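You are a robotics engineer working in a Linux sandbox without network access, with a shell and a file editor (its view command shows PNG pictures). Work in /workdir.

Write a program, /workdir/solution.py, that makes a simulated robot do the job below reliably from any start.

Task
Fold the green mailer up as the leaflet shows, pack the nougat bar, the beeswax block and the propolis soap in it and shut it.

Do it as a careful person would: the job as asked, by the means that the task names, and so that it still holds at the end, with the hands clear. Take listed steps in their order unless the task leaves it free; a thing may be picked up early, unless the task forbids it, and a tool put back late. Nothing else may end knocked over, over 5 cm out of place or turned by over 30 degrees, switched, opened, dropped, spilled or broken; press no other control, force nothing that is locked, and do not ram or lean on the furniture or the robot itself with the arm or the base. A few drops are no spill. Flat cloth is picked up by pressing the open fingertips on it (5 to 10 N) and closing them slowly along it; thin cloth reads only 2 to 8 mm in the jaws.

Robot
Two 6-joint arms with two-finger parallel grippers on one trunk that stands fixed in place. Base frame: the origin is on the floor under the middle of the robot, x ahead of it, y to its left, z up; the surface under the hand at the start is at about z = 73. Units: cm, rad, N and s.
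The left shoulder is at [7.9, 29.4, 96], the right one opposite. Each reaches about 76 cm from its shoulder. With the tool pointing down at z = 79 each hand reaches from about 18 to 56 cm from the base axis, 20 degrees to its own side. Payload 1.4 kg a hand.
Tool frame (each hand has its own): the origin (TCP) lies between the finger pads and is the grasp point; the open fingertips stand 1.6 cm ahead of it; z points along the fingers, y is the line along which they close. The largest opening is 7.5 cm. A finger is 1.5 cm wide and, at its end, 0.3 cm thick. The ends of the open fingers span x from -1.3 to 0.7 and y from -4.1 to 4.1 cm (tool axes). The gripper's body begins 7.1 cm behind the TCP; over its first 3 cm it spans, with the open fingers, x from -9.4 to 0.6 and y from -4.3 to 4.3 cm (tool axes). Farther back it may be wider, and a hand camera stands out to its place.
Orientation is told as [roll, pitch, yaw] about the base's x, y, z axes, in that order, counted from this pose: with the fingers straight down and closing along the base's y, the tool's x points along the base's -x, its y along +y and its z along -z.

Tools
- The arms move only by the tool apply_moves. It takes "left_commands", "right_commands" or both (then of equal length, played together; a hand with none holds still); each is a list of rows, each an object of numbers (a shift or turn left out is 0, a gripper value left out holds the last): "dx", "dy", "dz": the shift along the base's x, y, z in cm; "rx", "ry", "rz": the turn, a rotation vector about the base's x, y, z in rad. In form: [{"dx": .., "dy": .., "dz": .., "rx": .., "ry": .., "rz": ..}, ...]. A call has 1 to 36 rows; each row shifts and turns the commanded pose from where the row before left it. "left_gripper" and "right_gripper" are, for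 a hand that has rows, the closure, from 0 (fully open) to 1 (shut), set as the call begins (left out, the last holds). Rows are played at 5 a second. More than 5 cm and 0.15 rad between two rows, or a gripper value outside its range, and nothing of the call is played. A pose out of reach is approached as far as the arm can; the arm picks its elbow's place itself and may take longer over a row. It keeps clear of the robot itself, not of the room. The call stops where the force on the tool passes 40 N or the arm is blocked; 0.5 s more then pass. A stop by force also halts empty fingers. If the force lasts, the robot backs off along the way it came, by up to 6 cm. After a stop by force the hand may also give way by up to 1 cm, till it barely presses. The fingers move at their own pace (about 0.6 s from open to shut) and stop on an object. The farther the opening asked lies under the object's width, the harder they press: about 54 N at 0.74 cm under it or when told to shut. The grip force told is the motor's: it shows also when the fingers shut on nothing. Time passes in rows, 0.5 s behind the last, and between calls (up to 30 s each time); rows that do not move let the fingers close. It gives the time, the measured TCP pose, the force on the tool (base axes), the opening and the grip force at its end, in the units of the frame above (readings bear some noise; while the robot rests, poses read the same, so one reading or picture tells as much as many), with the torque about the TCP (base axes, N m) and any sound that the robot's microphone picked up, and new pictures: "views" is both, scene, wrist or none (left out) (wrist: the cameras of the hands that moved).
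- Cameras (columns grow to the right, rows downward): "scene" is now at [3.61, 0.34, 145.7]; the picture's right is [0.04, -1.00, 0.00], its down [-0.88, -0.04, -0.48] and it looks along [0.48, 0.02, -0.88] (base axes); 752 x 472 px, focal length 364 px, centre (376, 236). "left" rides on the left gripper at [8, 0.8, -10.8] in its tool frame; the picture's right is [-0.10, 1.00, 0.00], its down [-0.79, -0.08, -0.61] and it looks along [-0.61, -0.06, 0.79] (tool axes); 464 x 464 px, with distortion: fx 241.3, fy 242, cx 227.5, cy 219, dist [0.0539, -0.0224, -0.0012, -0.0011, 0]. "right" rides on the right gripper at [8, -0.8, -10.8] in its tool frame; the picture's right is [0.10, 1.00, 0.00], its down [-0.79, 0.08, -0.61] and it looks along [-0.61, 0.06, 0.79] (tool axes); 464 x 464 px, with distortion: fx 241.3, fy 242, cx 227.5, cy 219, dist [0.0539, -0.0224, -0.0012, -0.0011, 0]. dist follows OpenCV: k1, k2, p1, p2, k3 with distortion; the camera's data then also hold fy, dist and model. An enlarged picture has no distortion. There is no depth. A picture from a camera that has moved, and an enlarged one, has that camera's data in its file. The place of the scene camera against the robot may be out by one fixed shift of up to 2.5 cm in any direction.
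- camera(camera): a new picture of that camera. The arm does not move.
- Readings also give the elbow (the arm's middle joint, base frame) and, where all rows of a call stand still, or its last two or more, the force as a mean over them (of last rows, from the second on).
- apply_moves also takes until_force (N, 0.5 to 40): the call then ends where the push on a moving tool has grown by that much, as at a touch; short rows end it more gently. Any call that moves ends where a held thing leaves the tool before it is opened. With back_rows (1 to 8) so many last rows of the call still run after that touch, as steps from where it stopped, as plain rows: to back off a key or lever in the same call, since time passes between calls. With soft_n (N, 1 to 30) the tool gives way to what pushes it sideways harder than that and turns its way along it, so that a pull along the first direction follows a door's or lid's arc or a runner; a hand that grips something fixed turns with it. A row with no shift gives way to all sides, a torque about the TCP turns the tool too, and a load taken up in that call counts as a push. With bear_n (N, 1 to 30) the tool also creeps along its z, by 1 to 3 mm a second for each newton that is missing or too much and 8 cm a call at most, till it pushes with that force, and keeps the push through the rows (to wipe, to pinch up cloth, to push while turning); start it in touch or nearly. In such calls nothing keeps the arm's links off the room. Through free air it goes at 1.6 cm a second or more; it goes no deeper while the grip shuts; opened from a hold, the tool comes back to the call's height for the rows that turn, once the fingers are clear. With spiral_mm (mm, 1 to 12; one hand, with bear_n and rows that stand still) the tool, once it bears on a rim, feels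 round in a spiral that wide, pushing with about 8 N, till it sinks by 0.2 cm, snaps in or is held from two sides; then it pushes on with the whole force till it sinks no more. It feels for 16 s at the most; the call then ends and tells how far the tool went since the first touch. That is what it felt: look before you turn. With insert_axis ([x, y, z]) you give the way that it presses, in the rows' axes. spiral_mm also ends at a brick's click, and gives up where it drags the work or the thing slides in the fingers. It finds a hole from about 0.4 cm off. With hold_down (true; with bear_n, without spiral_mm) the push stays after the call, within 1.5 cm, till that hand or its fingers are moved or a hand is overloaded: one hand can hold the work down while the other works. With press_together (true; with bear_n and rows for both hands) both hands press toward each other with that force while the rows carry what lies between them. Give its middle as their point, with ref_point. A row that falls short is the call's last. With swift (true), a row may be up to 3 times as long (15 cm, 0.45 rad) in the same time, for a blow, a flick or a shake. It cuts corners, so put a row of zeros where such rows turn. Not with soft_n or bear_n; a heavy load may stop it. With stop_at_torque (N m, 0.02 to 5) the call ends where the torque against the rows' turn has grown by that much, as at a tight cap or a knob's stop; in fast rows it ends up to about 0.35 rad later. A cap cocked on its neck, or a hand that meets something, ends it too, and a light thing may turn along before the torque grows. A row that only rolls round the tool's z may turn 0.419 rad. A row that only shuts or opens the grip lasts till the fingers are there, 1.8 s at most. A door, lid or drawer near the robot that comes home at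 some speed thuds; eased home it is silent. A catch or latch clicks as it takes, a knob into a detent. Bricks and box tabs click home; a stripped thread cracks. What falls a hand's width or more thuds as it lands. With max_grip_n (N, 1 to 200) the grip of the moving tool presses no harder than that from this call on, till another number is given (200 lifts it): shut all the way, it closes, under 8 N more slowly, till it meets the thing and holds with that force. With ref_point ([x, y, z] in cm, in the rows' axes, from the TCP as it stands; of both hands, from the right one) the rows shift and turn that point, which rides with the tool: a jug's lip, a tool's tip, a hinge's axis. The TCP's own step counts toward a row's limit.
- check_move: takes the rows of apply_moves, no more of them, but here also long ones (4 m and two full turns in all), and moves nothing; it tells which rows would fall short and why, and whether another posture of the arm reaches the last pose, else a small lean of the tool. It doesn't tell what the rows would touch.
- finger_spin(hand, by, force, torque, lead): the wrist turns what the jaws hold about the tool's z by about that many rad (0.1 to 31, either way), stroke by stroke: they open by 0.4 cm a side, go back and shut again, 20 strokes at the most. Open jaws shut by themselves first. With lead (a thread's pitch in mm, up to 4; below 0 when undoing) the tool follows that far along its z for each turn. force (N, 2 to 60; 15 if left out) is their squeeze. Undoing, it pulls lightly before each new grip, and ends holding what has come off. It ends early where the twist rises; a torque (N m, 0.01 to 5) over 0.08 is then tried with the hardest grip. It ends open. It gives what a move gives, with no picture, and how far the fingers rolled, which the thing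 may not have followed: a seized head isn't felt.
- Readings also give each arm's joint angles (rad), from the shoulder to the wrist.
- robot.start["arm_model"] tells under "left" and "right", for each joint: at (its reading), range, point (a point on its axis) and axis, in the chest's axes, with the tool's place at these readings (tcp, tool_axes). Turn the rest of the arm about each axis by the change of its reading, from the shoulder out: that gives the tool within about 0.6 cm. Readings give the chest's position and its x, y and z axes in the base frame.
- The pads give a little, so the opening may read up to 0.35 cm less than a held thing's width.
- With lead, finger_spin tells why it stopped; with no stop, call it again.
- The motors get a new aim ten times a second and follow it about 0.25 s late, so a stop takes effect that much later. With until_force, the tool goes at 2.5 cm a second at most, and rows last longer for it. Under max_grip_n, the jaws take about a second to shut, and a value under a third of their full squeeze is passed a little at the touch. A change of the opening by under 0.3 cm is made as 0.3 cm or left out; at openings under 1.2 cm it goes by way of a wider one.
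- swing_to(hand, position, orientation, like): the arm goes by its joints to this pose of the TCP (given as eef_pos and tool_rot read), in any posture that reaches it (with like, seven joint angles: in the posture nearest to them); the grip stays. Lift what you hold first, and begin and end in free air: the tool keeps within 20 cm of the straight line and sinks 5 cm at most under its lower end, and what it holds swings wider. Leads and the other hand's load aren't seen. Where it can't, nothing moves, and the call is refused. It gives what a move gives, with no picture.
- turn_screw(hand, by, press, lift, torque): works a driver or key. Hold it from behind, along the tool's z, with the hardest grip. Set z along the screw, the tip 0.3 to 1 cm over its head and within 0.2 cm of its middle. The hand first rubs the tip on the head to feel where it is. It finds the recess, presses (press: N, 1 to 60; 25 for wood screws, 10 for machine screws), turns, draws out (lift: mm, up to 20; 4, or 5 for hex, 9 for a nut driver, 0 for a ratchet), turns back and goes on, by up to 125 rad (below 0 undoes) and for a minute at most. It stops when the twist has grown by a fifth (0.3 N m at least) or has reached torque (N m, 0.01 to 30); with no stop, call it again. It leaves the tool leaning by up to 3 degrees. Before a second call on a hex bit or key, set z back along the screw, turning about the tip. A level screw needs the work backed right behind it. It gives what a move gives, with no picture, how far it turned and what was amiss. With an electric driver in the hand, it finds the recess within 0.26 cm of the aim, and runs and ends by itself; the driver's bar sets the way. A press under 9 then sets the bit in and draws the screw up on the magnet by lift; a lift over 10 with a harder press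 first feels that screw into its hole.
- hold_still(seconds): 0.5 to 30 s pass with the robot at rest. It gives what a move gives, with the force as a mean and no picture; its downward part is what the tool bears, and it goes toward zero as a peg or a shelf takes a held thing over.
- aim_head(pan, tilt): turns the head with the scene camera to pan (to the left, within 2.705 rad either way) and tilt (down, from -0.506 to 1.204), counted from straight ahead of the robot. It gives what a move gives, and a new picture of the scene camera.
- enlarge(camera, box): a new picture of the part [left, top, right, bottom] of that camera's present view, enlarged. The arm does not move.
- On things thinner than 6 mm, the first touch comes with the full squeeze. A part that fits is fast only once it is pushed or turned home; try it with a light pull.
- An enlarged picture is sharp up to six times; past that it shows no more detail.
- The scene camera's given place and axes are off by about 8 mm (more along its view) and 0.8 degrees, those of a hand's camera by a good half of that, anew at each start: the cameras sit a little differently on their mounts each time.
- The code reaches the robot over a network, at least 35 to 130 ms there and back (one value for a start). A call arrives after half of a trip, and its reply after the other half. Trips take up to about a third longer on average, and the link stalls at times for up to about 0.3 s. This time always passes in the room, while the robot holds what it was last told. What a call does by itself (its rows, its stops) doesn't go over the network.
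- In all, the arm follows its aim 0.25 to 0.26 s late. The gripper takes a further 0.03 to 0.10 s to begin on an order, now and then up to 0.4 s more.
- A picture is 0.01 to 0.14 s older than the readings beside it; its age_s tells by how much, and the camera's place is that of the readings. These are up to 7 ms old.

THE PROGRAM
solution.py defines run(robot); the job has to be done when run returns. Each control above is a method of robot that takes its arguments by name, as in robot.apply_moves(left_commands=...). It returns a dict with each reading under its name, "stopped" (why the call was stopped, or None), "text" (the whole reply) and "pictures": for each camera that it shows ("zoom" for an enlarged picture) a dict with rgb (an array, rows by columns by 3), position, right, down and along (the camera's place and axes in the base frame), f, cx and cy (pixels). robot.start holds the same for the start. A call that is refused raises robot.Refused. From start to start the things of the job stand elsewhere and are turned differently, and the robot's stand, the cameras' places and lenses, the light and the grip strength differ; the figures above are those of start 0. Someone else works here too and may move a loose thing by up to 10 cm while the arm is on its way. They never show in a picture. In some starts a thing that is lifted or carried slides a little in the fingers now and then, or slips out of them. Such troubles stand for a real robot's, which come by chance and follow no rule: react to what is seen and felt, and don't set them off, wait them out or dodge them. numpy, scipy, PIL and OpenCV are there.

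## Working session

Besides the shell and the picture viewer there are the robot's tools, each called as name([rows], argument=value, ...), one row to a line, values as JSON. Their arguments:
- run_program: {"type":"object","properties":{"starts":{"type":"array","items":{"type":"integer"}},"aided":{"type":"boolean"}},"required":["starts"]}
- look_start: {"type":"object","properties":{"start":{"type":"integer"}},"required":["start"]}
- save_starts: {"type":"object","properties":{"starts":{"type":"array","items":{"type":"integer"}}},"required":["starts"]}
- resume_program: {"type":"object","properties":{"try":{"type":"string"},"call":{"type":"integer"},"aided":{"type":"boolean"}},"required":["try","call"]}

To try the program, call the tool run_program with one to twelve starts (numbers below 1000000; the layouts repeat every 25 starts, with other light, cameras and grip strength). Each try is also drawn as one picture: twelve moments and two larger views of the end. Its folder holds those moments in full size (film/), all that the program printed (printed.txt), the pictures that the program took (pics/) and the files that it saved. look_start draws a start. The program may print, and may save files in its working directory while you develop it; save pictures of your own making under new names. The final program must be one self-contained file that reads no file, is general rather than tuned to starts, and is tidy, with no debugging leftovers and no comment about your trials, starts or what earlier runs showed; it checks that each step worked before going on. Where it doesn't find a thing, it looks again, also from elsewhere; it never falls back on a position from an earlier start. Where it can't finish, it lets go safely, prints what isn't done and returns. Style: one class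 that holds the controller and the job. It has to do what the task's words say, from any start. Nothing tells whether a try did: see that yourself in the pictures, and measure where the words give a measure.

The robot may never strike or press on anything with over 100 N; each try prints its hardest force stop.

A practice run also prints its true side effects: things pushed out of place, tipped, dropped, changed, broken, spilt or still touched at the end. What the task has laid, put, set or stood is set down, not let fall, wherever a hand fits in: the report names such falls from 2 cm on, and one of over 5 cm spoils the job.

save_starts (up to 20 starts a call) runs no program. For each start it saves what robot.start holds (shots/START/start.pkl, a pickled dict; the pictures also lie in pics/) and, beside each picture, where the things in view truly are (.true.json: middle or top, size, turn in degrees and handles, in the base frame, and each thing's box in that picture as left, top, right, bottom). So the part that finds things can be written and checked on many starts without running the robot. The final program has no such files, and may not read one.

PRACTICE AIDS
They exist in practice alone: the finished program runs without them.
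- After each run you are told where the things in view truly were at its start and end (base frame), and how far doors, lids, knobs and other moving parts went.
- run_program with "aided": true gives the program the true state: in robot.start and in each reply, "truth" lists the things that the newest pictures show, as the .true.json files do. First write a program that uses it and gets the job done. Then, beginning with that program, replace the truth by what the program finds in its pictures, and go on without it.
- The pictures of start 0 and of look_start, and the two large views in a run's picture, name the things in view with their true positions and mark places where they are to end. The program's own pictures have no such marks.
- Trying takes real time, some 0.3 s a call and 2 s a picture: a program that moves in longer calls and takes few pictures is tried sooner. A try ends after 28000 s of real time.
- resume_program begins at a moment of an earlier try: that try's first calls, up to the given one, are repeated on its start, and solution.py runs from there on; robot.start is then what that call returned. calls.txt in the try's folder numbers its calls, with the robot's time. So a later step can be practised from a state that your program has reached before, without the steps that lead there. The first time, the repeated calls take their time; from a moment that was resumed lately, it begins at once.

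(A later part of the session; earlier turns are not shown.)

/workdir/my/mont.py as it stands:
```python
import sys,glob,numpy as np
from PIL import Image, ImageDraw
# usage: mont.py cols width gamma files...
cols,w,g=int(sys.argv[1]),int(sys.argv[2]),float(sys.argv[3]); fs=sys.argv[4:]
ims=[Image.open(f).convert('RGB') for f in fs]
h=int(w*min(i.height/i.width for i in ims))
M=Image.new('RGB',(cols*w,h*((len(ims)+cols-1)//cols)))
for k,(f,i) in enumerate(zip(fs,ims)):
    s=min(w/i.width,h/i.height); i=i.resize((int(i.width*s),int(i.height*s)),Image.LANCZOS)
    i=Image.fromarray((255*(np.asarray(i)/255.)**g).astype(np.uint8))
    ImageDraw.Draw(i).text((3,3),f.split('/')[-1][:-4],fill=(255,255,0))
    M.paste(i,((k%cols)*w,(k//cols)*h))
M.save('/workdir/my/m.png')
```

```bash
cd /workdir; cat > my/lib1.py <<'E'
import numpy as np
from scipy.spatial.transform import Rotation as Rot
D=np.pi/180; H=('left','right'); SG={'left':-1,'right':1}; HAND={-1:'left',1:'right'}
def sn(a): return np.sin(a*D)
def cs(a): return np.cos(a*D)
def rpy(r,p,y): return Rot.from_euler('xyz',[r,p,y]).as_matrix()@np.diag([-1.,1,-1])
def rv(R): return Rot.from_matrix(R).as_rotvec()
def ex(v): return Rot.from_rotvec(v).as_matrix()
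def Rz(a): return ex([0,0,a])
def P_(*a):
    with open('log.txt','a') as f: print(' '.join(map(str,a)).replace(', ',','),file=f)
def ori(du,dv,cam):
    z=-np.array([np.tan(du*D),np.tan(dv*D),1]); z/=np.linalg.norm(z)
    x=np.array([cs(cam),sn(cam),0]); x-=z*(x@z); x/=np.linalg.norm(x)
    return np.array([x,np.cross(z,x),z]).T
AB={'front wall':'F','back wall':'B','lid':'L','tuck flap':'T','front ear':'fe','back ear':'be','outer wall':'o','wall top':'t','inner wall':'i','lid wing':'w'}
class B:
    def __init__(s,robot,frame=None):
        s.rb=robot; s.r=robot.start; s.tr={}; s.note(s.r)
        s.cmd={h:s.pose(h) for h in H}; s.off={h:np.zeros(3) for h in H}
        s.sc=dict(s.note(robot.camera(camera='scene'))['pictures']['scene'])
        if frame: s.yaw=frame[2]*D; s.M=Rz(s.yaw); s.o=np.r_[frame[:2],73.0]
        else: s.frame()
    def note(s,r):
        for t in r.get('truth') or []: s.tr[t['name'].replace('green mailer ','')]=t
        if 'left_eef_pos' in r: s.r=r
        if 'scene' in r.get('pictures',{}): s.sc=r['pictures']['scene']
        return r
    def pose(s,h): return np.array(s.r[h+'_eef_pos'],float), rpy(*s.r[h+'_tool_rot'])
    def frame(s):
        m=s.tr['green mailer']; s.yaw=m['yaw']*D; s.M=Rz(s.yaw); s.o=np.r_[m['centre'][:2],73.0]
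    def W(s,u,v,z): return s.o+s.M@np.array([u,v,z],float)
    def T(s,sg,u,v,z,du=0,dv=0,cam=-90,y=0):
        "pose for the hand on side sg, mirrored; y: tool-y offset of the working tip (for sg=+1)"
        R=s.M@ori(sg*du,dv,cam if sg>0 else 180-cam)
        return s.W(sg*u,v,z)-R@[0,sg*y,1.6]+s.off[HAND[sg]],R
    def tip(s,h,y=0):
        P,R=s.pose(h); return s.M.T@(P+R@[0,SG[h]*y,1.6]-s.o-s.off[h])
    def mv(s,sg,path,**kw): return s.go(**{HAND[sg]:[s.T(sg,*p) for p in path]},**kw)
    def grip(s,sg,w,n=3,**kw):
        h=HAND[sg]; return s.go(**{h:s.cmd[h],h+'_gripper':1-w/7.5},n=n,**kw)
    def up(s,sg,z,**kw):
        h=HAND[sg]; P,R=s.cmd[h]; return s.go(**{h:(P+[0,0,z],R)},**kw)
    def go(s,v=3.0,w=0.13,n=None,tag='',**kw):
        paths={h:kw.pop(h) for h in H if h in kw}
        paths={h:(p if isinstance(p,list) else [p]) for h,p in paths.items()}
        K=max(len(p) for p in paths.values())
        rows={h:[] for h in paths}; cur=dict(s.cmd)
        for k in range(K):
            d={}
            for h,p in paths.items():
                P,R=p[min(k,len(p)-1)]
                d[h]=(P-cur[h][0],rv(R@cur[h][1].T)); cur[h]=(P,R)
            m=n or max(1,int(np.ceil(max(max(np.linalg.norm(a)/v,np.linalg.norm(b)/w) for a,b in d.values())-1e-6)))
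            for h,(a,b) in d.items():
                rows[h]+=[dict(zip(('dx','dy','dz','rx','ry','rz'),map(float,np.r_[a,b]/m)))]*m
        N=len(next(iter(rows.values()))); views=kw.pop('views',None)
        for i in range(0,N,36):
            a=dict(kw)
            if views and i+36>=N: a['views']=views
            r=s.note(s.rb.apply_moves(**{h+'_commands':rows[h][i:i+36] for h in rows},**a))
            bad=r['stopped'] or 'short by' in r['text']
            if bad: break
        for h in paths: s.cmd[h]=s.pose(h) if bad else cur[h]
        if tag or bad or 'sound' in r['text'] or 'click' in r['text']: s.log(tag,paths,r)
        return r
    def log(s,tag,hs,r):
        o=f"[{r.get('t')}] {tag} "
        for h in hs:
            P,R=s.pose(h)
            o+=f"{h[0]}:{np.round(s.tip(h),2).tolist()} e{np.round(s.M.T@(P-s.cmd[h][0]),2).tolist()} F{np.round(s.M.T@s.r[h+'_contact_force']).astype(int).tolist()} w{s.r[h+'_width']:.1f} "
        if r['stopped']: o+=' STOP '+str(r['stopped'])
        for k in r:
            if k not in s.rb.start and 'allow a turn' not in k and 'mean' not in k and k not in('truth','pictures'): o+=f' <{k}={r[k]}>'[:150]
        P_(o, s.ang())
    def A(s,n): return s.tr[n]['now'] if n in s.tr else np.nan
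    def ang(s):
        def ab(n):
            w=n.split(' ',1); return w[0][0].upper()+AB[w[1]] if w[0] in H else AB[n]
        m=s.tr.get('green mailer')
        return ((f"| M{np.round(s.M.T@(m['centre']-s.o),1).tolist()} {m['yaw']-s.yaw/D:.0f} t{m['tilt']} " if m else ''))+' '.join(f"{ab(n)}={t['now']:.0f}" for n,t in sorted(s.tr.items()) if 'now' in t and abs(t['now'])>0.9)
    def zoom(s,u,v,z,half=8):
        c=s.sc; d=s.W(u,v,z)-c['position']; z=d@c['along']; x=c['cx']+c['f']*(d@c['right'])/z; y=c['cy']+c['f']*(d@c['down'])/z; h=half*c['f']/z
        return s.note(s.rb.enlarge(camera='scene',box=[max(0,int(x-h*1.59)),max(0,int(y-h)),min(752,int(x+h*1.59)),min(472,int(y+h))]))
    def cam(s,c): return s.note(s.rb.camera(camera=c))
E
cat > my/e6.py <<'E'
def run(robot):
    b=B(robot)
    T=b.T
    b.go(left=T(-1,12,0,14,10),right=T(1,12,0,14,10),left_gripper=1,right_gripper=1)
    b.zoom(0,4,0,20)
    b.go(left=T(-1,10.7,0,1,10),right=T(1,10.7,0,1,10),tag='above')
    b.go(left=T(-1,10.7,0,-0.3,10),right=T(1,10.7,0,-0.3,10),v=0.5,tag='press')
    b.o=np.array([36.,0,73]); b.yaw=-90*D; b.M=Rz(b.yaw)
    b.go(left=T(-1,10.7,0,-0.3,10),right=T(1,10.7,0,-0.3,10),v=0.6,tag='drag')
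    b.go(left=T(-1,10.7,0,3,10),right=T(1,10.7,0,3,10),v=1,tag='rel')
    b.go(left=T(-1,10.7,0,8,10),right=T(1,20,0,10,10),right_gripper=1-4/7.5)
    b.zoom(0,4,0,20); b.frame()
    b.mv(-1,[(4,-2.5,2,25)]); b.mv(-1,[(4,-2.5,-0.5,25)],v=1,tag='hold')
    # finger B is the outer one: tool y points to -u for cam=-90, so y=-w/2
    def catch(ue,v,name,lean,press,over,rise,y=-2.0):
        b.mv(1,[(ue+0.9,v,1.5,lean,0,-90,y)])
        b.mv(1,[(ue+0.9,v,-press,lean,0,-90,y)],v=0.7); t0=b.tip('right',y)
        b.mv(1,[(ue-over,v,-press,lean,0,-90,y)],v=0.4); t1=b.tip('right',y)
        b.mv(1,[(ue-over,v,0.7,lean,0,-90,y)],v=rise); t2=b.tip('right',y)
        P_(name,lean,press,over,rise,*[f'({t[0]:.2f},{t[2]:.2f})' for t in(t0,t1,t2)],b.ang())
        b.mv(1,[(ue+1.5,v,0.7,lean,0,-90,y),(ue+1.5,v,2,lean,0,-90,y),(ue-0.8,v,2,lean,0,-90,y),(ue-0.8,v,-0.3,lean,0,-90,y),(ue-0.8,v,1.5,lean,0,-90,y)],v=1.5)
    b.mv(1,[(19.3,-2.5,1.5,8,0,-90,-2)]); b.zoom(12,-2,0,9); b.cam('right')
    for lean in(8,13,20):
        for press,over in((0.3,1.2),(0.15,1.2),(0.3,2.0)):
            catch(18.45,-2.5,'side',lean,press,over,0.4)
    b.mv(-1,[(4,-2.5,2,25),(4,-6.5,2,25)]); b.mv(-1,[(4,-6.5,-0.5,25)],v=1,tag='hold')
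    b.mv(1,[(13.3,-6.5,1.5,8,0,-90,-2)]); b.zoom(12,-5,0,9)
    for lean in(8,13,20):
        for press,over in((0.3,1.2),(0.15,1.2),(0.3,2.0)):
            catch(12.3,-6.5,'ear',lean,press,over,0.4)
E
cat my/lib1.py my/e6.py > solution.py
```

```text
(no output)
```

run_program(starts=[10], aided=true)

```text
start 10: the program ran to its end; ended at 153 s after 108 calls; force stops 0; side effects: parcel front is still touched; picture: runs/019_start10/film.png
truly, at the start (base frame, cm): green mailer middle [41.4, -1.3, 73.1], turned -98.0 degrees; nougat bar middle [40.6, 29.1, 73.8], turned -138.0 degrees; green mailer inside top [41.8, -1.3, 73.3], turned -98.0 degrees; beeswax block middle [58.7, 29.0, 73.8], turned -22.0 degrees; propolis soap middle [34.1, -27.5, 73.9], turned 160.0 degrees; green mailer right front ear middle [33.2, -10.2, 73.1], turned to -0.0 degrees (shut 90.0, open 0.0); green mailer front wall middle [34.4, -0.3, 73.1], turned to 0.0 degrees (shut 90.0, open 0.0); green mailer left front ear middle [35.9, 9.6, 73.1], turned to -0.0 degrees (shut 90.0, open 0.0); green mailer left inner wall middle [43.6, 14.7, 73.1], turned to 0.0 degrees (shut 90.0, open 0.0); green mailer left wall top middle [43.2, 12.1, 73.1], turned to -0.0 degrees (shut 90.0, open 0.0); green mailer right outer wall middle [39.9, -11.9, 73.1], turned to -0.0 degrees (shut 90.0, open 0.0); green mailer left outer wall middle [42.9, 9.4, 73.1], turned to -0.0 degrees (shut 90.0, open 0.0); green mailer right wall top middle [39.5, -14.6, 73.1], turned to -0.0 degrees (shut 90.0, open 0.0); green mailer right inner wall middle [39.2, -17.2, 73.1], turned to 0.0 degrees (shut 90.0, open 0.0); green mailer left back ear middle [49.6, 7.7, 73.1], turned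 to 0.0 degrees (shut 90.0, open 0.0); green mailer right back ear middle [46.9, -12.1, 73.1], turned to 0.0 degrees (shut 90.0, open 0.0)
truly, at the end (base frame, cm): green mailer middle [38.5, -0.9, 73.2], turned -92.0 degrees; nougat bar middle [40.6, 29.1, 73.8], turned -138.0 degrees; green mailer inside top [38.9, -0.9, 73.3], turned -92.0 degrees; beeswax block middle [58.7, 29.0, 73.8], turned -22.0 degrees; propolis soap middle [34.1, -27.5, 73.9], turned 160.0 degrees; green mailer right front ear middle [31.3, -10.6, 73.1], turned to 0.0 degrees (shut 90.0, open 0.0); green mailer left front ear middle [31.9, 9.3, 73.2], turned to 0.0 degrees (shut 90.0, open 0.0); green mailer front wall middle [31.4, -0.7, 73.1], turned to 0.0 degrees (shut 90.0, open 0.0); green mailer right outer wall middle [38.1, -11.6, 73.2], turned to 0.0 degrees (shut 90.0, open 0.0); green mailer right wall top middle [38.0, -14.4, 73.2], turned to -0.0 degrees (shut 90.0, open 0.0); green mailer left outer wall middle [38.8, 9.9, 73.2], turned to 0.0 degrees (shut 90.0, open 0.0); green mailer right inner wall middle [38.0, -17.0, 73.2], turned to 0.0 degrees (shut 90.0, open 0.0); green mailer left wall top middle [38.9, 12.6, 73.2], turned to 0.1 degrees (shut 90.0, open 0.0); green mailer left inner wall middle [39.0, 15.2, 73.2], turned to -0.0 degrees (shut 90.0, open 0.0); green mailer right back ear middle [45.1, -11.1, 73.2], turned to 0.0 degrees (shut 90.0, open 0.0); green mailer left back ear middle [45.7, 8.9, 73.2], turned to 0.0 degrees (shut 90.0, open 0.0)
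truly, parts that move: green mailer right front ear turns from 90 (shut) to 0 (open) degrees: -0 at the start, -0 to 2.6 on the way, 0 at the end; green mailer front wall turns from 90 (shut) to 0 (open) degrees: 0 at the start, 0 to 0 on the way, 0 at the end; green mailer left front ear turns from 90 (shut) to 0 (open) degrees: -0 at the start, -0 to -0 on the way, 0 at the end; green mailer left inner wall turns from 90 (shut) to 0 (open) degrees: 0 at the start, 0 to 0 on the way, -0 at the end; green mailer left wall top turns from 90 (shut) to 0 (open) degrees: -0 at the start, -0 to 0.1 on the way, 0.1 at the end; green mailer right outer wall turns from 90 (shut) to 0 (open) degrees: -0 at the start, -0 to 2.5 on the way, 0 at the end; green mailer left outer wall turns from 90 (shut) to 0 (open) degrees: -0 at the start, -0 to -0 on the way, 0 at the end; green mailer right wall top turns from 90 (shut) to 0 (open) degrees: -0 at the start, -0.1 to 1.1 on the way, -0 at the end
```

```bash
cd /workdir; cat runs/019*/log.txt; ls runs/019*/pics; python my/mont.py 2 750 0.7 runs/019*/pics/*zoom.png
```

```text
[3.6] above l:[-10.75,-0.06,1.16] e[-0.05,-0.06,0.16] F[0,0,2] w0.0 r:[10.67,0.2,1.2] e[-0.03,0.2,0.19] F[1,-1,1] w0.0  | M[0.0,0.0,0.1] 0 t0 
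[4.8] press l:[-10.73,-0.08,0.19] e[-0.03,-0.07,0.49] F[-2,1,8] w0.0 r:[10.7,0.05,0.26] e[0.01,0.05,0.55] F[3,-2,13] w0.0  | M[0.0,0.0,0.1] 0 t0 
[7.8] drag l:[-10.02,2.55,0.12] e[0.64,2.39,0.4] F[0,6,8] w0.0 r:[11.09,2.39,0.22] e[0.35,2.25,0.52] F[5,7,18] w0.0  | M[0.5,3.2,0.1] -2 t0 
[9.1] rel l:[-10.92,-0.08,2.87] e[-0.21,-0.08,-0.13] F[2,4,-3] w0.0 r:[10.81,0.17,2.88] e[0.09,0.17,-0.12] F[-1,1,-2] w0.0  | M[0.3,2.6,0.2] -2 t0 
[12.9] hold l:[-4.13,-2.47,0.1] e[-0.14,0.04,0.59] F[-4,-1,12] w0.0  | M[0.0,-0.1,0.1] 0 t0 
side 8 0.3 1.2 0.4 (19.28,-0.06) (18.32,-0.08) (17.96,0.62) | M[0.0,-0.1,0.1] 0 t0 Ro=2
side 8 0.15 1.2 0.4 (19.36,-0.08) (18.18,-0.08) (18.03,0.54) | M[0.1,-0.1,0.1] 0 t0 Ro=2
side 8 0.3 2.0 0.4 (19.25,-0.06) (18.59,0.07) (17.89,0.59) | M[0.1,-0.1,0.1] 0 t0 Ro=1 Rt=1
side 13 0.3 1.2 0.4 (19.41,-0.01) (19.00,-0.08) (18.06,0.49) | M[0.1,-0.1,0.1] 0 t0 Ro=2
side 13 0.15 1.2 0.4 (19.34,-0.01) (18.95,-0.07) (18.09,0.40) | M[0.1,-0.1,0.1] 0 t0 Ro=2
side 13 0.3 2.0 0.4 (19.41,-0.07) (18.99,-0.10) (17.96,0.39) | M[0.2,-0.1,0.1] 0 t0 Ro=2
side 20 0.3 1.2 0.4 (19.32,0.01) (19.03,-0.07) (18.17,0.32) | M[0.2,-0.1,0.1] 0 t0 
side 20 0.15 1.2 0.4 (19.36,0.07) (19.04,-0.01) (18.19,0.31) | M[0.2,-0.1,0.1] 0 t0 
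side 20 0.3 2.0 0.4 (19.29,0.03) (18.92,-0.08) (18.07,0.19) | M[0.2,-0.1,0.1] 0 t0 
[84.2] hold l:[-3.9,-6.72,0.07] e[0.07,-0.19,0.56] F[-6,-2,16] w0.0  | M[0.4,-0.1,0.2] 0 t0 
ear 8 0.3 1.2 0.4 (13.19,-0.02) (12.82,0.05) (11.99,0.44) | M[0.4,-0.1,0.2] 0 t0 Rfe=2
ear 8 0.15 1.2 0.4 (13.32,0.01) (12.92,0.09) (12.06,0.49) | M[0.4,-0.1,0.2] 0 t0 Rfe=3
ear 8 0.3 2.0 0.4 (13.27,-0.03) (12.83,0.17) (10.68,0.48) | M[0.4,-0.1,0.2] 0 t0 
ear 13 0.3 1.2 0.4 (13.34,0.02) (13.09,-0.05) (12.12,0.40) | M[0.5,-0.1,0.2] 0 t0 Rfe=2
ear 13 0.15 1.2 0.4 (13.22,0.05) (12.94,-0.03) (12.17,0.35) | M[0.5,-0.1,0.2] 0 t0 Rfe=2
ear 13 0.3 2.0 0.4 (13.28,0.00) (12.93,-0.04) (12.10,0.32) | M[0.5,-0.1,0.2] 0 t0 Rfe=2
ear 20 0.3 1.2 0.4 (13.35,0.09) (13.12,-0.01) (12.21,0.33) | M[0.6,-0.1,0.2] 0 t0 
ear 20 0.15 1.2 0.4 (13.25,0.13) (12.97,0.03) (12.25,0.29) | M[0.6,-0.1,0.2] 0 t0 
ear 20 0.3 2.0 0.4 (13.29,0.08) (13.00,-0.12) (12.18,0.25) | M[0.6,-0.1,0.2] 0 t0 
000_left.json
000_left.png
000_right.json
000_right.png
000_scene.json
000_scene.png
001_scene.json
001_scene.png
003_zoom.json
003_zoom.png
010_zoom.json
010_zoom.png
015_zoom.json
015_zoom.png
016_right.json
016_right.png
078_zoom.json
078_zoom.png
```

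View /workdir/my/m.png

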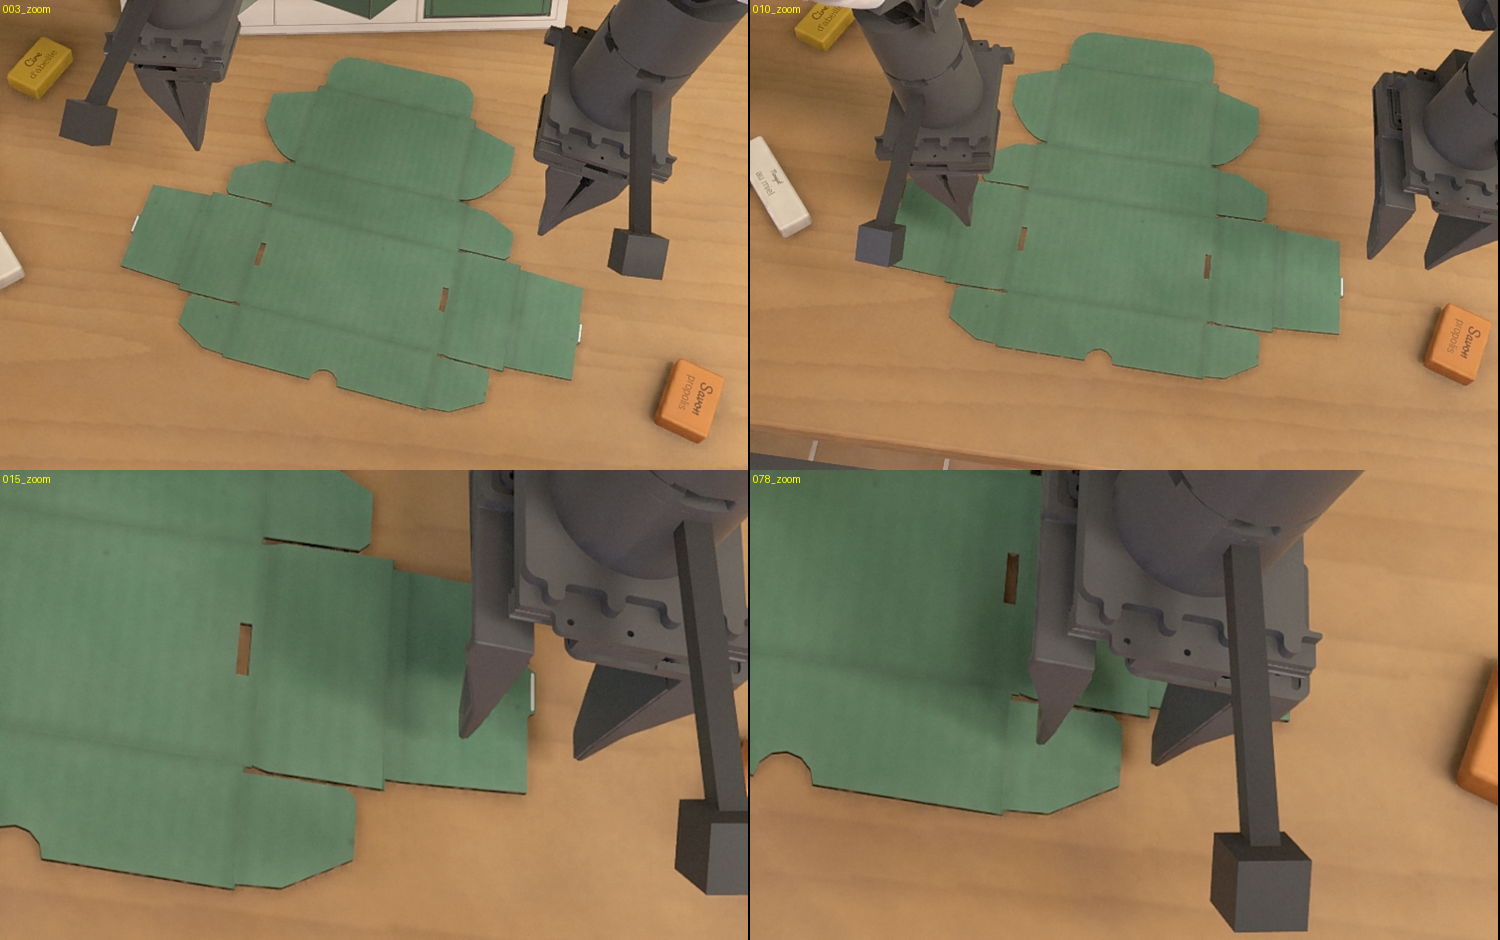

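```bash
cd /workdir
cat > my/e7.py <<'E'
def arc(a0,a1,step=12): return np.linspace(a0,a1,max(2,int(abs(a1-a0)/step)+1))
def hold(b,sg,u,v,du=15,dv=0,p=0.9,z=3):
    b.mv(sg,[(u,v,z,du,dv),(u,v,1,du,dv)],**{HAND[sg]+'_gripper':1}); b.mv(sg,[(u,v,-p,du,dv)],v=0.7,tag='hold')
def setup(b):
    T=b.T
    b.go(left=T(-1,12,0,14,10),right=T(1,12,0,14,10),left_gripper=1,right_gripper=1)
    b.go(left=T(-1,10.7,0,1,10),right=T(1,10.7,0,1,10))
    b.go(left=T(-1,10.7,0,-0.15,10),right=T(1,10.7,0,-0.15,10),v=0.5,tag='press')
    b.o=np.array([35.5,0,73]); b.yaw=-88*D; b.M=Rz(b.yaw)
    b.go(left=T(-1,10.7,0,-0.15,10),right=T(1,10.7,0,-0.15,10),v=0.6,tag='drag')
    for h in H: b.cmd[h]=(np.r_[b.pose(h)[0][:2],b.cmd[h][0][2]],b.cmd[h][1]) if 0 else b.cmd[h]
    b.go(left=T(-1,10.7,0,3,10),right=T(1,10.7,0,3,10),v=1,tag='rel')
    b.go(left=T(-1,12,0,5,15),right=T(1,12,-8,10,0,-10,0),right_gripper=1-4/7.5)
    b.zoom(0,4,0,20); b.frame()
def front(b):
    hold(b,-1,10.7,-2)
    o=(0,-10,0,2.0)   # cam=0: tool y points to -v
    e=-9.45; u=4.5
    b.mv(1,[(u,e-0.9,1.5,*o)],tag='pre'); b.zoom(0,-5,2,12)
    b.mv(1,[(u,e-0.9,-0.2,*o)],v=0.7,tag='land')
    b.mv(1,[(u,e+1.2,-0.2,*o)],v=0.4,tag='push')
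    b.mv(1,[(u,e+1.2,0.8,*o),(u,e+1.5,1.5,*o)],v=0.4,tag='rise')
    path=[(u,-4.65-3.6*cs(a)-0.1*sn(a),0.1+3.6*sn(a),*o) for a in arc(30,140)]
    b.mv(1,path,v=1,tag='over'); b.zoom(0,-2,2,12)
    b.mv(1,[(u,-1.6,2.2,*o)],v=1,tag='more')
    b.mv(1,[(u,-1.5,1.8,*o)],v=1,tag='more')
    b.mv(1,[(u,-4.5,7,*o)],v=1,tag='rel')
def wing_catch(b):
    o=(10,-10,-90,-2.0); e=11.16; v=15
    b.mv(1,[(12,0,10,*o),(e+0.9,v,3,*o),(e+0.9,v,1.5,*o)],tag='pre'); b.zoom(8,12,2,12)
    b.mv(1,[(e+0.9,v,-0.2,*o)],v=0.7,tag='land')
    b.mv(1,[(e-1.2,v,-0.2,*o)],v=0.4,tag='push')
    b.mv(1,[(e-1.2,v,0.8,*o),(e-1.5,v,1.5,*o)],v=0.4,tag='rise')
    b.mv(1,[(7.21+2.8*cs(a),v,0.1+2.8*sn(a),*o) for a in arc(35,70)],v=1,tag='wing')
    b.mv(1,[(13,v,4,*o)],v=1,tag='rel')
def run(robot):
    b=B(robot); setup(b); front(b); wing_catch(b); b.zoom(0,4,2,16)
E
cat my/lib1.py my/e7.py > solution.py
```

```text
(no output)
```

run_program(starts=[10], aided=true)

```text
start 10: the program ran to its end; ended at 39 s after 28 calls; force stops 0; side effects: parcel left side is still touched; picture: runs/020_start10/film.png
truly, at the start (base frame, cm): green mailer middle [41.4, -1.3, 73.1], turned -98.0 degrees; nougat bar middle [40.6, 29.1, 73.8], turned -138.0 degrees; green mailer inside top [41.8, -1.3, 73.3], turned -98.0 degrees; beeswax block middle [58.7, 29.0, 73.8], turned -22.0 degrees; propolis soap middle [34.1, -27.5, 73.9], turned 160.0 degrees; green mailer right front ear middle [33.2, -10.2, 73.1], turned to -0.0 degrees (shut 90.0, open 0.0); green mailer front wall middle [34.4, -0.3, 73.1], turned to 0.0 degrees (shut 90.0, open 0.0); green mailer left front ear middle [35.9, 9.6, 73.1], turned to -0.0 degrees (shut 90.0, open 0.0); green mailer left inner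 wall middle [43.6, 14.7, 73.1], turned to 0.0 degrees (shut 90.0, open 0.0); green mailer left wall top middle [43.2, 12.1, 73.1], turned to -0.0 degrees (shut 90.0, open 0.0); green mailer right outer wall middle [39.9, -11.9, 73.1], turned to -0.0 degrees (shut 90.0, open 0.0); green mailer left outer wall middle [42.9, 9.4, 73.1], turned to -0.0 degrees (shut 90.0, open 0.0); green mailer right wall top middle [39.5, -14.6, 73.1], turned to -0.0 degrees (shut 90.0, open 0.0); green mailer right inner wall middle [39.2, -17.2, 73.1], turned to 0.0 degrees (shut 90.0, open 0.0); green mailer left back ear middle [49.6, 7.7, 73.1], turned to 0.0 degrees (shut 90.0, open 0.0); green mailer right back ear middle [46.9, -12.1, 73.1], turned to 0.0 degrees (shut 90.0, open 0.0)
truly, at the end (base frame, cm): green mailer middle [38.3, -0.3, 73.2], turned -88.0 degrees; nougat bar middle [40.6, 29.1, 73.8], turned -138.0 degrees; green mailer inside top [38.7, -0.3, 73.3], turned -88.0 degrees; beeswax block middle [58.7, 29.0, 73.8], turned -22.0 degrees; propolis soap middle [34.1, -27.5, 73.9], turned 160.0 degrees; green mailer left outer wall middle [37.9, 10.4, 73.1], turned to -0.0 degrees (shut 90.0, open 0.0); green mailer left wall top middle [37.8, 13.2, 73.1], turned to 0.3 degrees (shut 90.0, open 0.0); green mailer left inner wall middle [37.7, 15.8, 73.2], turned to -0.0 degrees (shut 90.0, open 0.0); green mailer left front ear middle [31.0, 9.4, 73.2], turned to 0.7 degrees (shut 90.0, open 0.0); green mailer right lid wing middle [52.6, -8.7, 73.2], turned to 0.3 degrees (shut 90.0, open 0.0); green mailer right back ear middle [45.5, -10.0, 73.2], turned to -0.0 degrees (shut 90.0, open 0.0); green mailer left back ear middle [44.8, 9.9, 73.2], turned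 to 0.7 degrees (shut 90.0, open 0.0); green mailer front wall middle [31.3, -0.6, 73.2], turned to 1.1 degrees (shut 90.0, open 0.0); green mailer lid middle [52.2, 0.2, 73.2], turned to -0.0 degrees (shut 90.0, open 0.0); green mailer back wall middle [45.3, 0.0, 73.2], turned to 0.0 degrees (shut 90.0, open 0.0); green mailer tuck flap middle [58.7, 0.4, 73.2], turned to 0.0 degrees (shut 90.0, open 0.0)
truly, parts that move: green mailer right front ear turns from 90 (shut) to 0 (open) degrees: -0 at the start, -0 to -0 on the way, -0 at the end; green mailer front wall turns from 90 (shut) to 0 (open) degrees: 0 at the start, 0 to 1.4 on the way, 1.1 at the end; green mailer left front ear turns from 90 (shut) to 0 (open) degrees: -0 at the start, -0 to 3.2 on the way, 0.7 at the end; green mailer left inner wall turns from 90 (shut) to 0 (open) degrees: 0 at the start, 0 to 0 on the way, -0 at the end; green mailer left wall top turns from 90 (shut) to 0 (open) degrees: -0 at the start, -0 to 0.3 on the way, 0.3 at the end; green mailer right outer wall turns from 90 (shut) to 0 (open) degrees: -0 at the start, -0 to -0 on the way, 0 at the end; green mailer left outer wall turns from 90 (shut) to 0 (open) degrees: -0 at the start, -0 to 3.6 on the way, -0 at the end; green mailer right wall top turns from 90 (shut) to 0 (open) degrees: -0 at the start, -0 to 0.2 on the way, 0.1 at the end
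```

```bash
cd /workdir; cat > my/last.sh <<'E'
d=$(ls -d /workdir/runs/* | tail -1); echo $d; cat $d/log.txt; tail -1 $d/calls.txt | cut -c1-100
python /workdir/my/mont.py ${1:-2} ${2:-600} 0.7 $(ls $d/pics/*zoom.png | tail -${3:-6})
E
bash my/last.sh
```

```text
/workdir/runs/020_start10
[4.6] press l:[-10.75,-0.04,0.22] e[-0.04,-0.04,0.37] F[-2,-2,5] w0.0 r:[10.73,0.1,0.3] e[0.03,0.09,0.45] F[2,0,9] w0.0  | M[0.0,0.0,0.1] 0 t0 
[8.0] drag l:[-10.1,1.93,0.14] e[0.56,1.82,0.27] F[1,5,7] w0.0 r:[10.94,2.19,0.31] e[0.22,2.06,0.45] F[4,7,13] w0.0  | M[0.4,2.8,0.1] -2 t0 
[9.4] rel l:[-10.88,-0.15,2.84] e[-0.17,-0.15,-0.16] F[0,0,-2] w0.0 r:[10.77,0.23,2.93] e[0.06,0.23,-0.07] F[-1,2,-2] w0.0  | M[0.2,2.3,0.2] -2 t0 
[14.8] hold l:[-10.84,-2.09,-0.0] e[-0.16,-0.07,0.89] F[-7,-1,22] w0.0  | M[0.0,0.0,0.2] 0 t0 
[16.1] pre r:[4.58,-8.31,1.83] e[0.09,0.08,-0.01] F[-1,0,0] w4.0  | M[0.0,0.0,0.2] 0 t0 
[17.4] land r:[4.45,-8.29,0.42] e[-0.05,0.1,0.28] F[2,-2,8] w4.0  | M[0.0,0.0,0.2] 0 t0 
[19.2] push r:[4.65,-8.0,0.28] e[0.14,-1.61,0.15] F[-1,-7,12] w4.0  | M[0.0,0.0,0.2] 0 t0 
[20.8] rise r:[4.81,-7.27,1.41] e[0.3,-1.2,-0.42] F[1,-3,-2] w4.0  | M[0.1,0.2,0.7] 1 t4 F=1 Lbe=3 Lfe=3 Lo=4
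[23.3] over r:[4.22,-0.16,2.79] e[-0.27,-0.17,0.03] F[3,-4,2] w4.0  | M[0.2,0.5,0.2] 2 t0 F=1
[24.2] more r:[4.21,0.21,2.64] e[-0.28,-0.15,0.1] F[2,-2,1] w4.0  | M[0.2,0.5,0.2] 2 t0 F=1
[24.9] more r:[4.36,0.41,2.31] e[-0.14,-0.05,0.17] F[2,-2,0] w4.0  | M[0.2,0.5,0.2] 2 t0 F=1
[26.9] rel r:[4.25,-2.43,7.13] e[-0.24,0.11,-0.21] F[0,1,0] w4.0  | M[0.2,0.5,0.2] 2 t0 F=1
[31.5] pre r:[10.15,14.94,1.97] e[0.06,-0.07,0.12] F[1,1,2] w4.0  | M[0.2,0.5,0.2] 2 t0 F=1
[32.8] land r:[10.11,15.02,0.48] e[0.02,0.01,0.33] F[-1,3,6] w4.0  | M[0.2,0.5,0.2] 2 t0 F=1
[34.5] push r:[9.58,14.85,0.29] e[1.49,-0.15,0.16] F[6,-5,7] w4.0  | M[0.2,0.5,0.2] 2 t0 F=1
[36.1] rise r:[7.9,15.15,1.67] e[0.2,0.14,-0.18] F[1,-1,0] w4.0  | M[0.2,0.5,0.2] 2 t0 F=1
[37.3] wing r:[6.12,15.12,3.23] e[-0.08,0.11,0.15] F[2,-5,1] w4.0  | M[0.2,0.5,0.2] 2 t0 F=1
[38.9] rel r:[11.13,14.98,4.11] e[0.1,-0.02,-0.24] F[-2,6,-1] w4.0  | M[0.2,0.5,0.2] 2 t0 F=1
28 38.9 s enlarge
```

View /workdir/my/m.png

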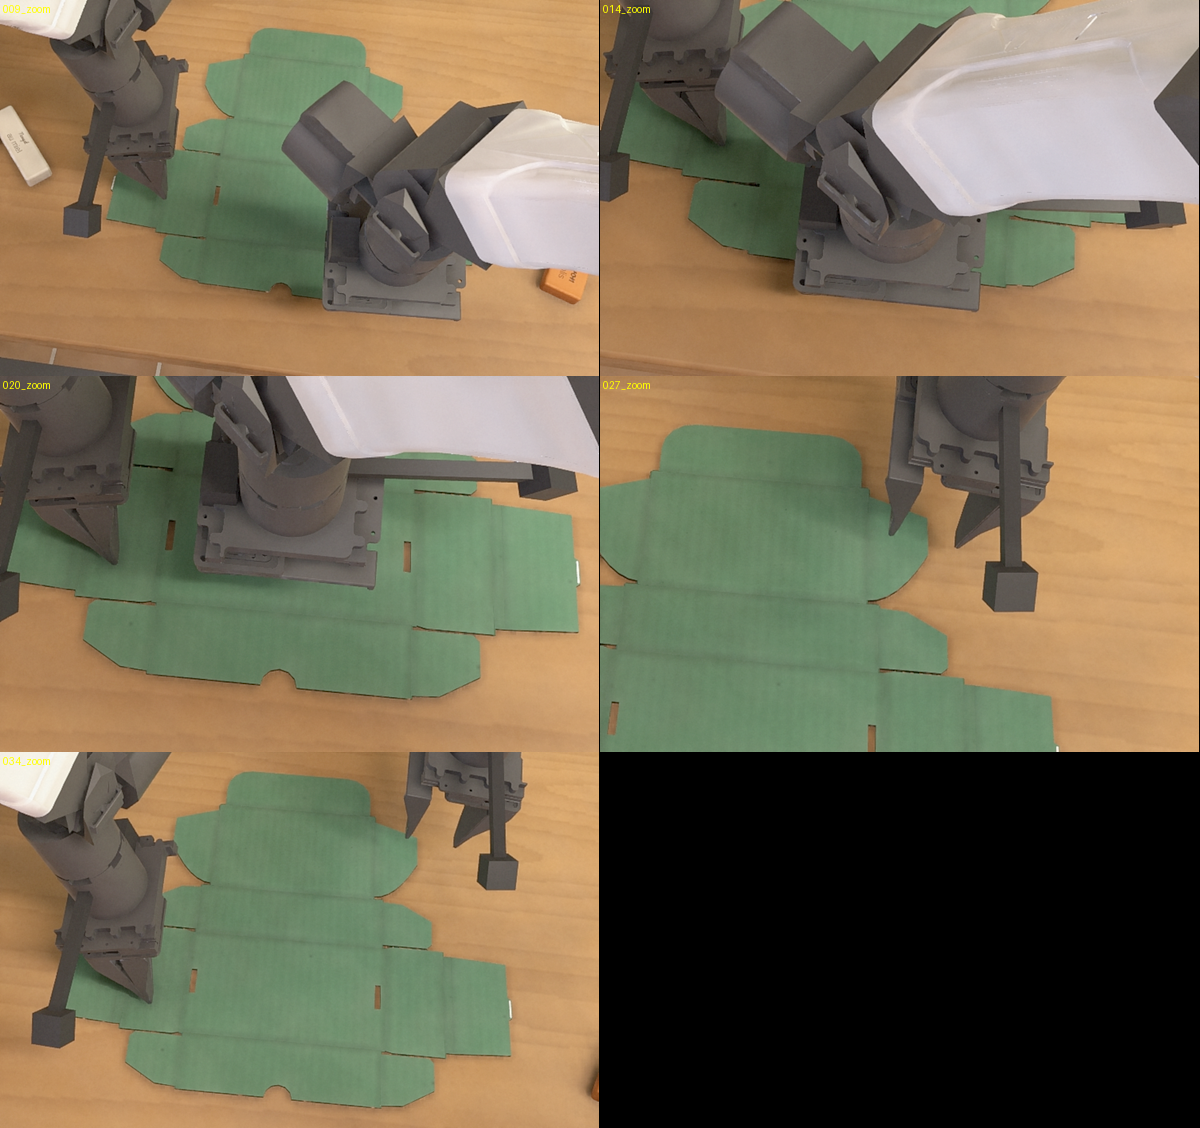

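```bash
cd /workdir
cat > my/e8.py <<'E'
def hold(b,sg,u,v,du=15,dv=0,p=0.7,z=3):
    b.mv(sg,[(u,v,z,du,dv),(u,v,1,du,dv)],**{HAND[sg]+'_gripper':1}); b.mv(sg,[(u,v,-p,du,dv)],v=0.7,tag='hold')
def run(robot):
    b=B(robot)
    b.grip(1,7.5)
    def catch(name,E,n,o,var,over,land):
        b.frame(); E=np.array(E,float); n=np.array(n,float); t=np.array([-n[1],n[0]]); y=o[3]
        def p(d,z,s=0): return (*(E+n*d+t*s),z,*o)
        def m(): q=b.tip('right',y); return f'({(q[:2]-E)@n:.2f},{q[2]:.2f})'
        s0=-1.2 if var=='c' else 0
        b.mv(1,[p(land,1.2,s0)]); b.mv(1,[p(land,-0.2,s0)],v=0.7); L=m()
        b.mv(1,[p(-over,-0.2)],v=0.4); L+=m()
        if var!='a': b.mv(1,[p(-over,0.15)],v=0.07); L+=m()
        b.mv(1,[p(-over,0.85)],v=0.4); L+=m()
        P_(name,var,over,land,L,b.ang())
        b.mv(1,[p(1.2,0.8),p(1.2,1.5),p(-0.8,1.5),p(-0.8,-0.2),p(-0.8,1.5)],v=1.5)
    hold(b,-1,1,0,35)
    for var in 'abc':
        for over,land in((0.9,1.1),(1.3,0.7),(1.7,0.5),(1.3,1.1)):
            catch('front',(6,-9.45),(0,-1),(0,-8,0,3.75),var,over,land)
    b.up(1,6); b.up(-1,4); b.mv(1,[(14,0,8,8,-10,-90,-3.75),(14,15,4,8,-10,-90,-3.75)])
    hold(b,-1,6,15,30,-10)
    for var in 'abc':
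        for over,land in((0.9,1.1),(1.3,0.7),(1.7,0.5),(1.3,1.1)):
            catch('wing',(11.16,15),(1,0),(8,-10,-90,-3.75),var,over,land)
    b.zoom(4,12,2,14)
E
cat my/lib1.py my/e8.py > solution.py; cat runs/020*/calls.txt | head -12
```

```text
1 0.1 s camera
2 1.9 s apply_moves
3 3.4 s apply_moves
4 4.6 s apply_moves
5 8.0 s apply_moves
6 9.4 s apply_moves
7 12.5 s apply_moves
8 12.6 s enlarge
9 13.6 s apply_moves
10 14.8 s apply_moves
11 16.1 s apply_moves
12 16.2 s enlarge
```

resume_program(try="runs/020_start10", call=8, aided=true)

```text
start 10: the program ran to its end; ended at 197 s after 146 calls; force stops 0; side effects: parcel lid is still touched; picture: runs/021_start10/film.png
truly, at the start (base frame, cm): green mailer middle [41.4, -1.3, 73.1], turned -98.0 degrees; nougat bar middle [40.6, 29.1, 73.8], turned -138.0 degrees; green mailer inside top [41.8, -1.3, 73.3], turned -98.0 degrees; beeswax block middle [58.7, 29.0, 73.8], turned -22.0 degrees; propolis soap middle [34.1, -27.5, 73.9], turned 160.0 degrees; green mailer right front ear middle [33.2, -10.2, 73.1], turned to -0.0 degrees (shut 90.0, open 0.0); green mailer front wall middle [34.4, -0.3, 73.1], turned to 0.0 degrees (shut 90.0, open 0.0); green mailer left front ear middle [35.9, 9.6, 73.1], turned to -0.0 degrees (shut 90.0, open 0.0); green mailer left inner wall middle [43.6, 14.7, 73.1], turned to 0.0 degrees (shut 90.0, open 0.0); green mailer left wall top middle [43.2, 12.1, 73.1], turned to -0.0 degrees (shut 90.0, open 0.0); green mailer right outer wall middle [39.9, -11.9, 73.1], turned to -0.0 degrees (shut 90.0, open 0.0); green mailer left outer wall middle [42.9, 9.4, 73.1], turned to -0.0 degrees (shut 90.0, open 0.0); green mailer right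 wall top middle [39.5, -14.6, 73.1], turned to -0.0 degrees (shut 90.0, open 0.0); green mailer right inner wall middle [39.2, -17.2, 73.1], turned to 0.0 degrees (shut 90.0, open 0.0); green mailer left back ear middle [49.6, 7.7, 73.1], turned to 0.0 degrees (shut 90.0, open 0.0); green mailer right back ear middle [46.9, -12.1, 73.1], turned to 0.0 degrees (shut 90.0, open 0.0)
truly, at the end (base frame, cm): green mailer middle [39.6, -0.9, 73.2], turned -73.0 degrees; nougat bar middle [40.6, 29.1, 73.8], turned -138.0 degrees; green mailer inside top [39.9, -0.8, 73.3], turned -73.0 degrees; beeswax block middle [58.7, 29.0, 73.8], turned -22.0 degrees; propolis soap middle [34.1, -27.5, 73.9], turned 160.0 degrees; green mailer right lid wing middle [55.5, -5.3, 73.2], turned to 0.0 degrees (shut 90.0, open 0.0); green mailer left lid wing middle [50.3, 11.7, 73.2], turned to 0.0 degrees (shut 90.0, open 0.0); green mailer right back ear middle [49.1, -8.4, 73.2], turned to 0.0 degrees (shut 90.0, open 0.0); green mailer lid middle [52.9, 3.2, 73.1], turned to 0.0 degrees (shut 90.0, open 0.0); green mailer tuck flap middle [59.1, 5.1, 73.1], turned to 0.0 degrees (shut 90.0, open 0.0); green mailer left back ear middle [43.2, 10.7, 73.2], turned to 0.0 degrees (shut 90.0, open 0.0); green mailer back wall middle [46.3, 1.2, 73.2], turned to -0.0 degrees (shut 90.0, open 0.0); green mailer right outer wall middle [42.7, -11.2, 73.2], turned to 0.0 degrees (shut 90.0, open 0.0); green mailer right wall top middle [43.5, -13.8, 73.2], turned to 0.1 degrees (shut 90.0, open 0.0); green mailer right inner wall middle [44.3, -16.3, 73.2], turned to -0.0 degrees (shut 90.0, open 0.0); green mailer left outer wall middle [36.4, 9.4, 73.2], turned to 0.0 degrees (shut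 90.0, open 0.0)
truly, parts that move: green mailer right front ear turns from 90 (shut) to 0 (open) degrees: -0 at the start, -0 to -0 on the way, 0 at the end; green mailer front wall turns from 90 (shut) to 0 (open) degrees: 0 at the start, 0 to 1.4 on the way, 1.3 at the end; green mailer left front ear turns from 90 (shut) to 0 (open) degrees: -0 at the start, -0 to -0 on the way, 0 at the end; green mailer left inner wall turns from 90 (shut) to 0 (open) degrees: 0 at the start, 0 to 0 on the way, -0 at the end; green mailer left wall top turns from 90 (shut) to 0 (open) degrees: -0 at the start, -0 to 0.1 on the way, 0.1 at the end; green mailer right outer wall turns from 90 (shut) to 0 (open) degrees: -0 at the start, -0 to -0 on the way, 0 at the end; green mailer left outer wall turns from 90 (shut) to 0 (open) degrees: -0 at the start, -0 to -0 on the way, 0 at the end; green mailer right wall top turns from 90 (shut) to 0 (open) degrees: -0 at the start, -0 to 0.2 on the way, 0.1 at the end
```

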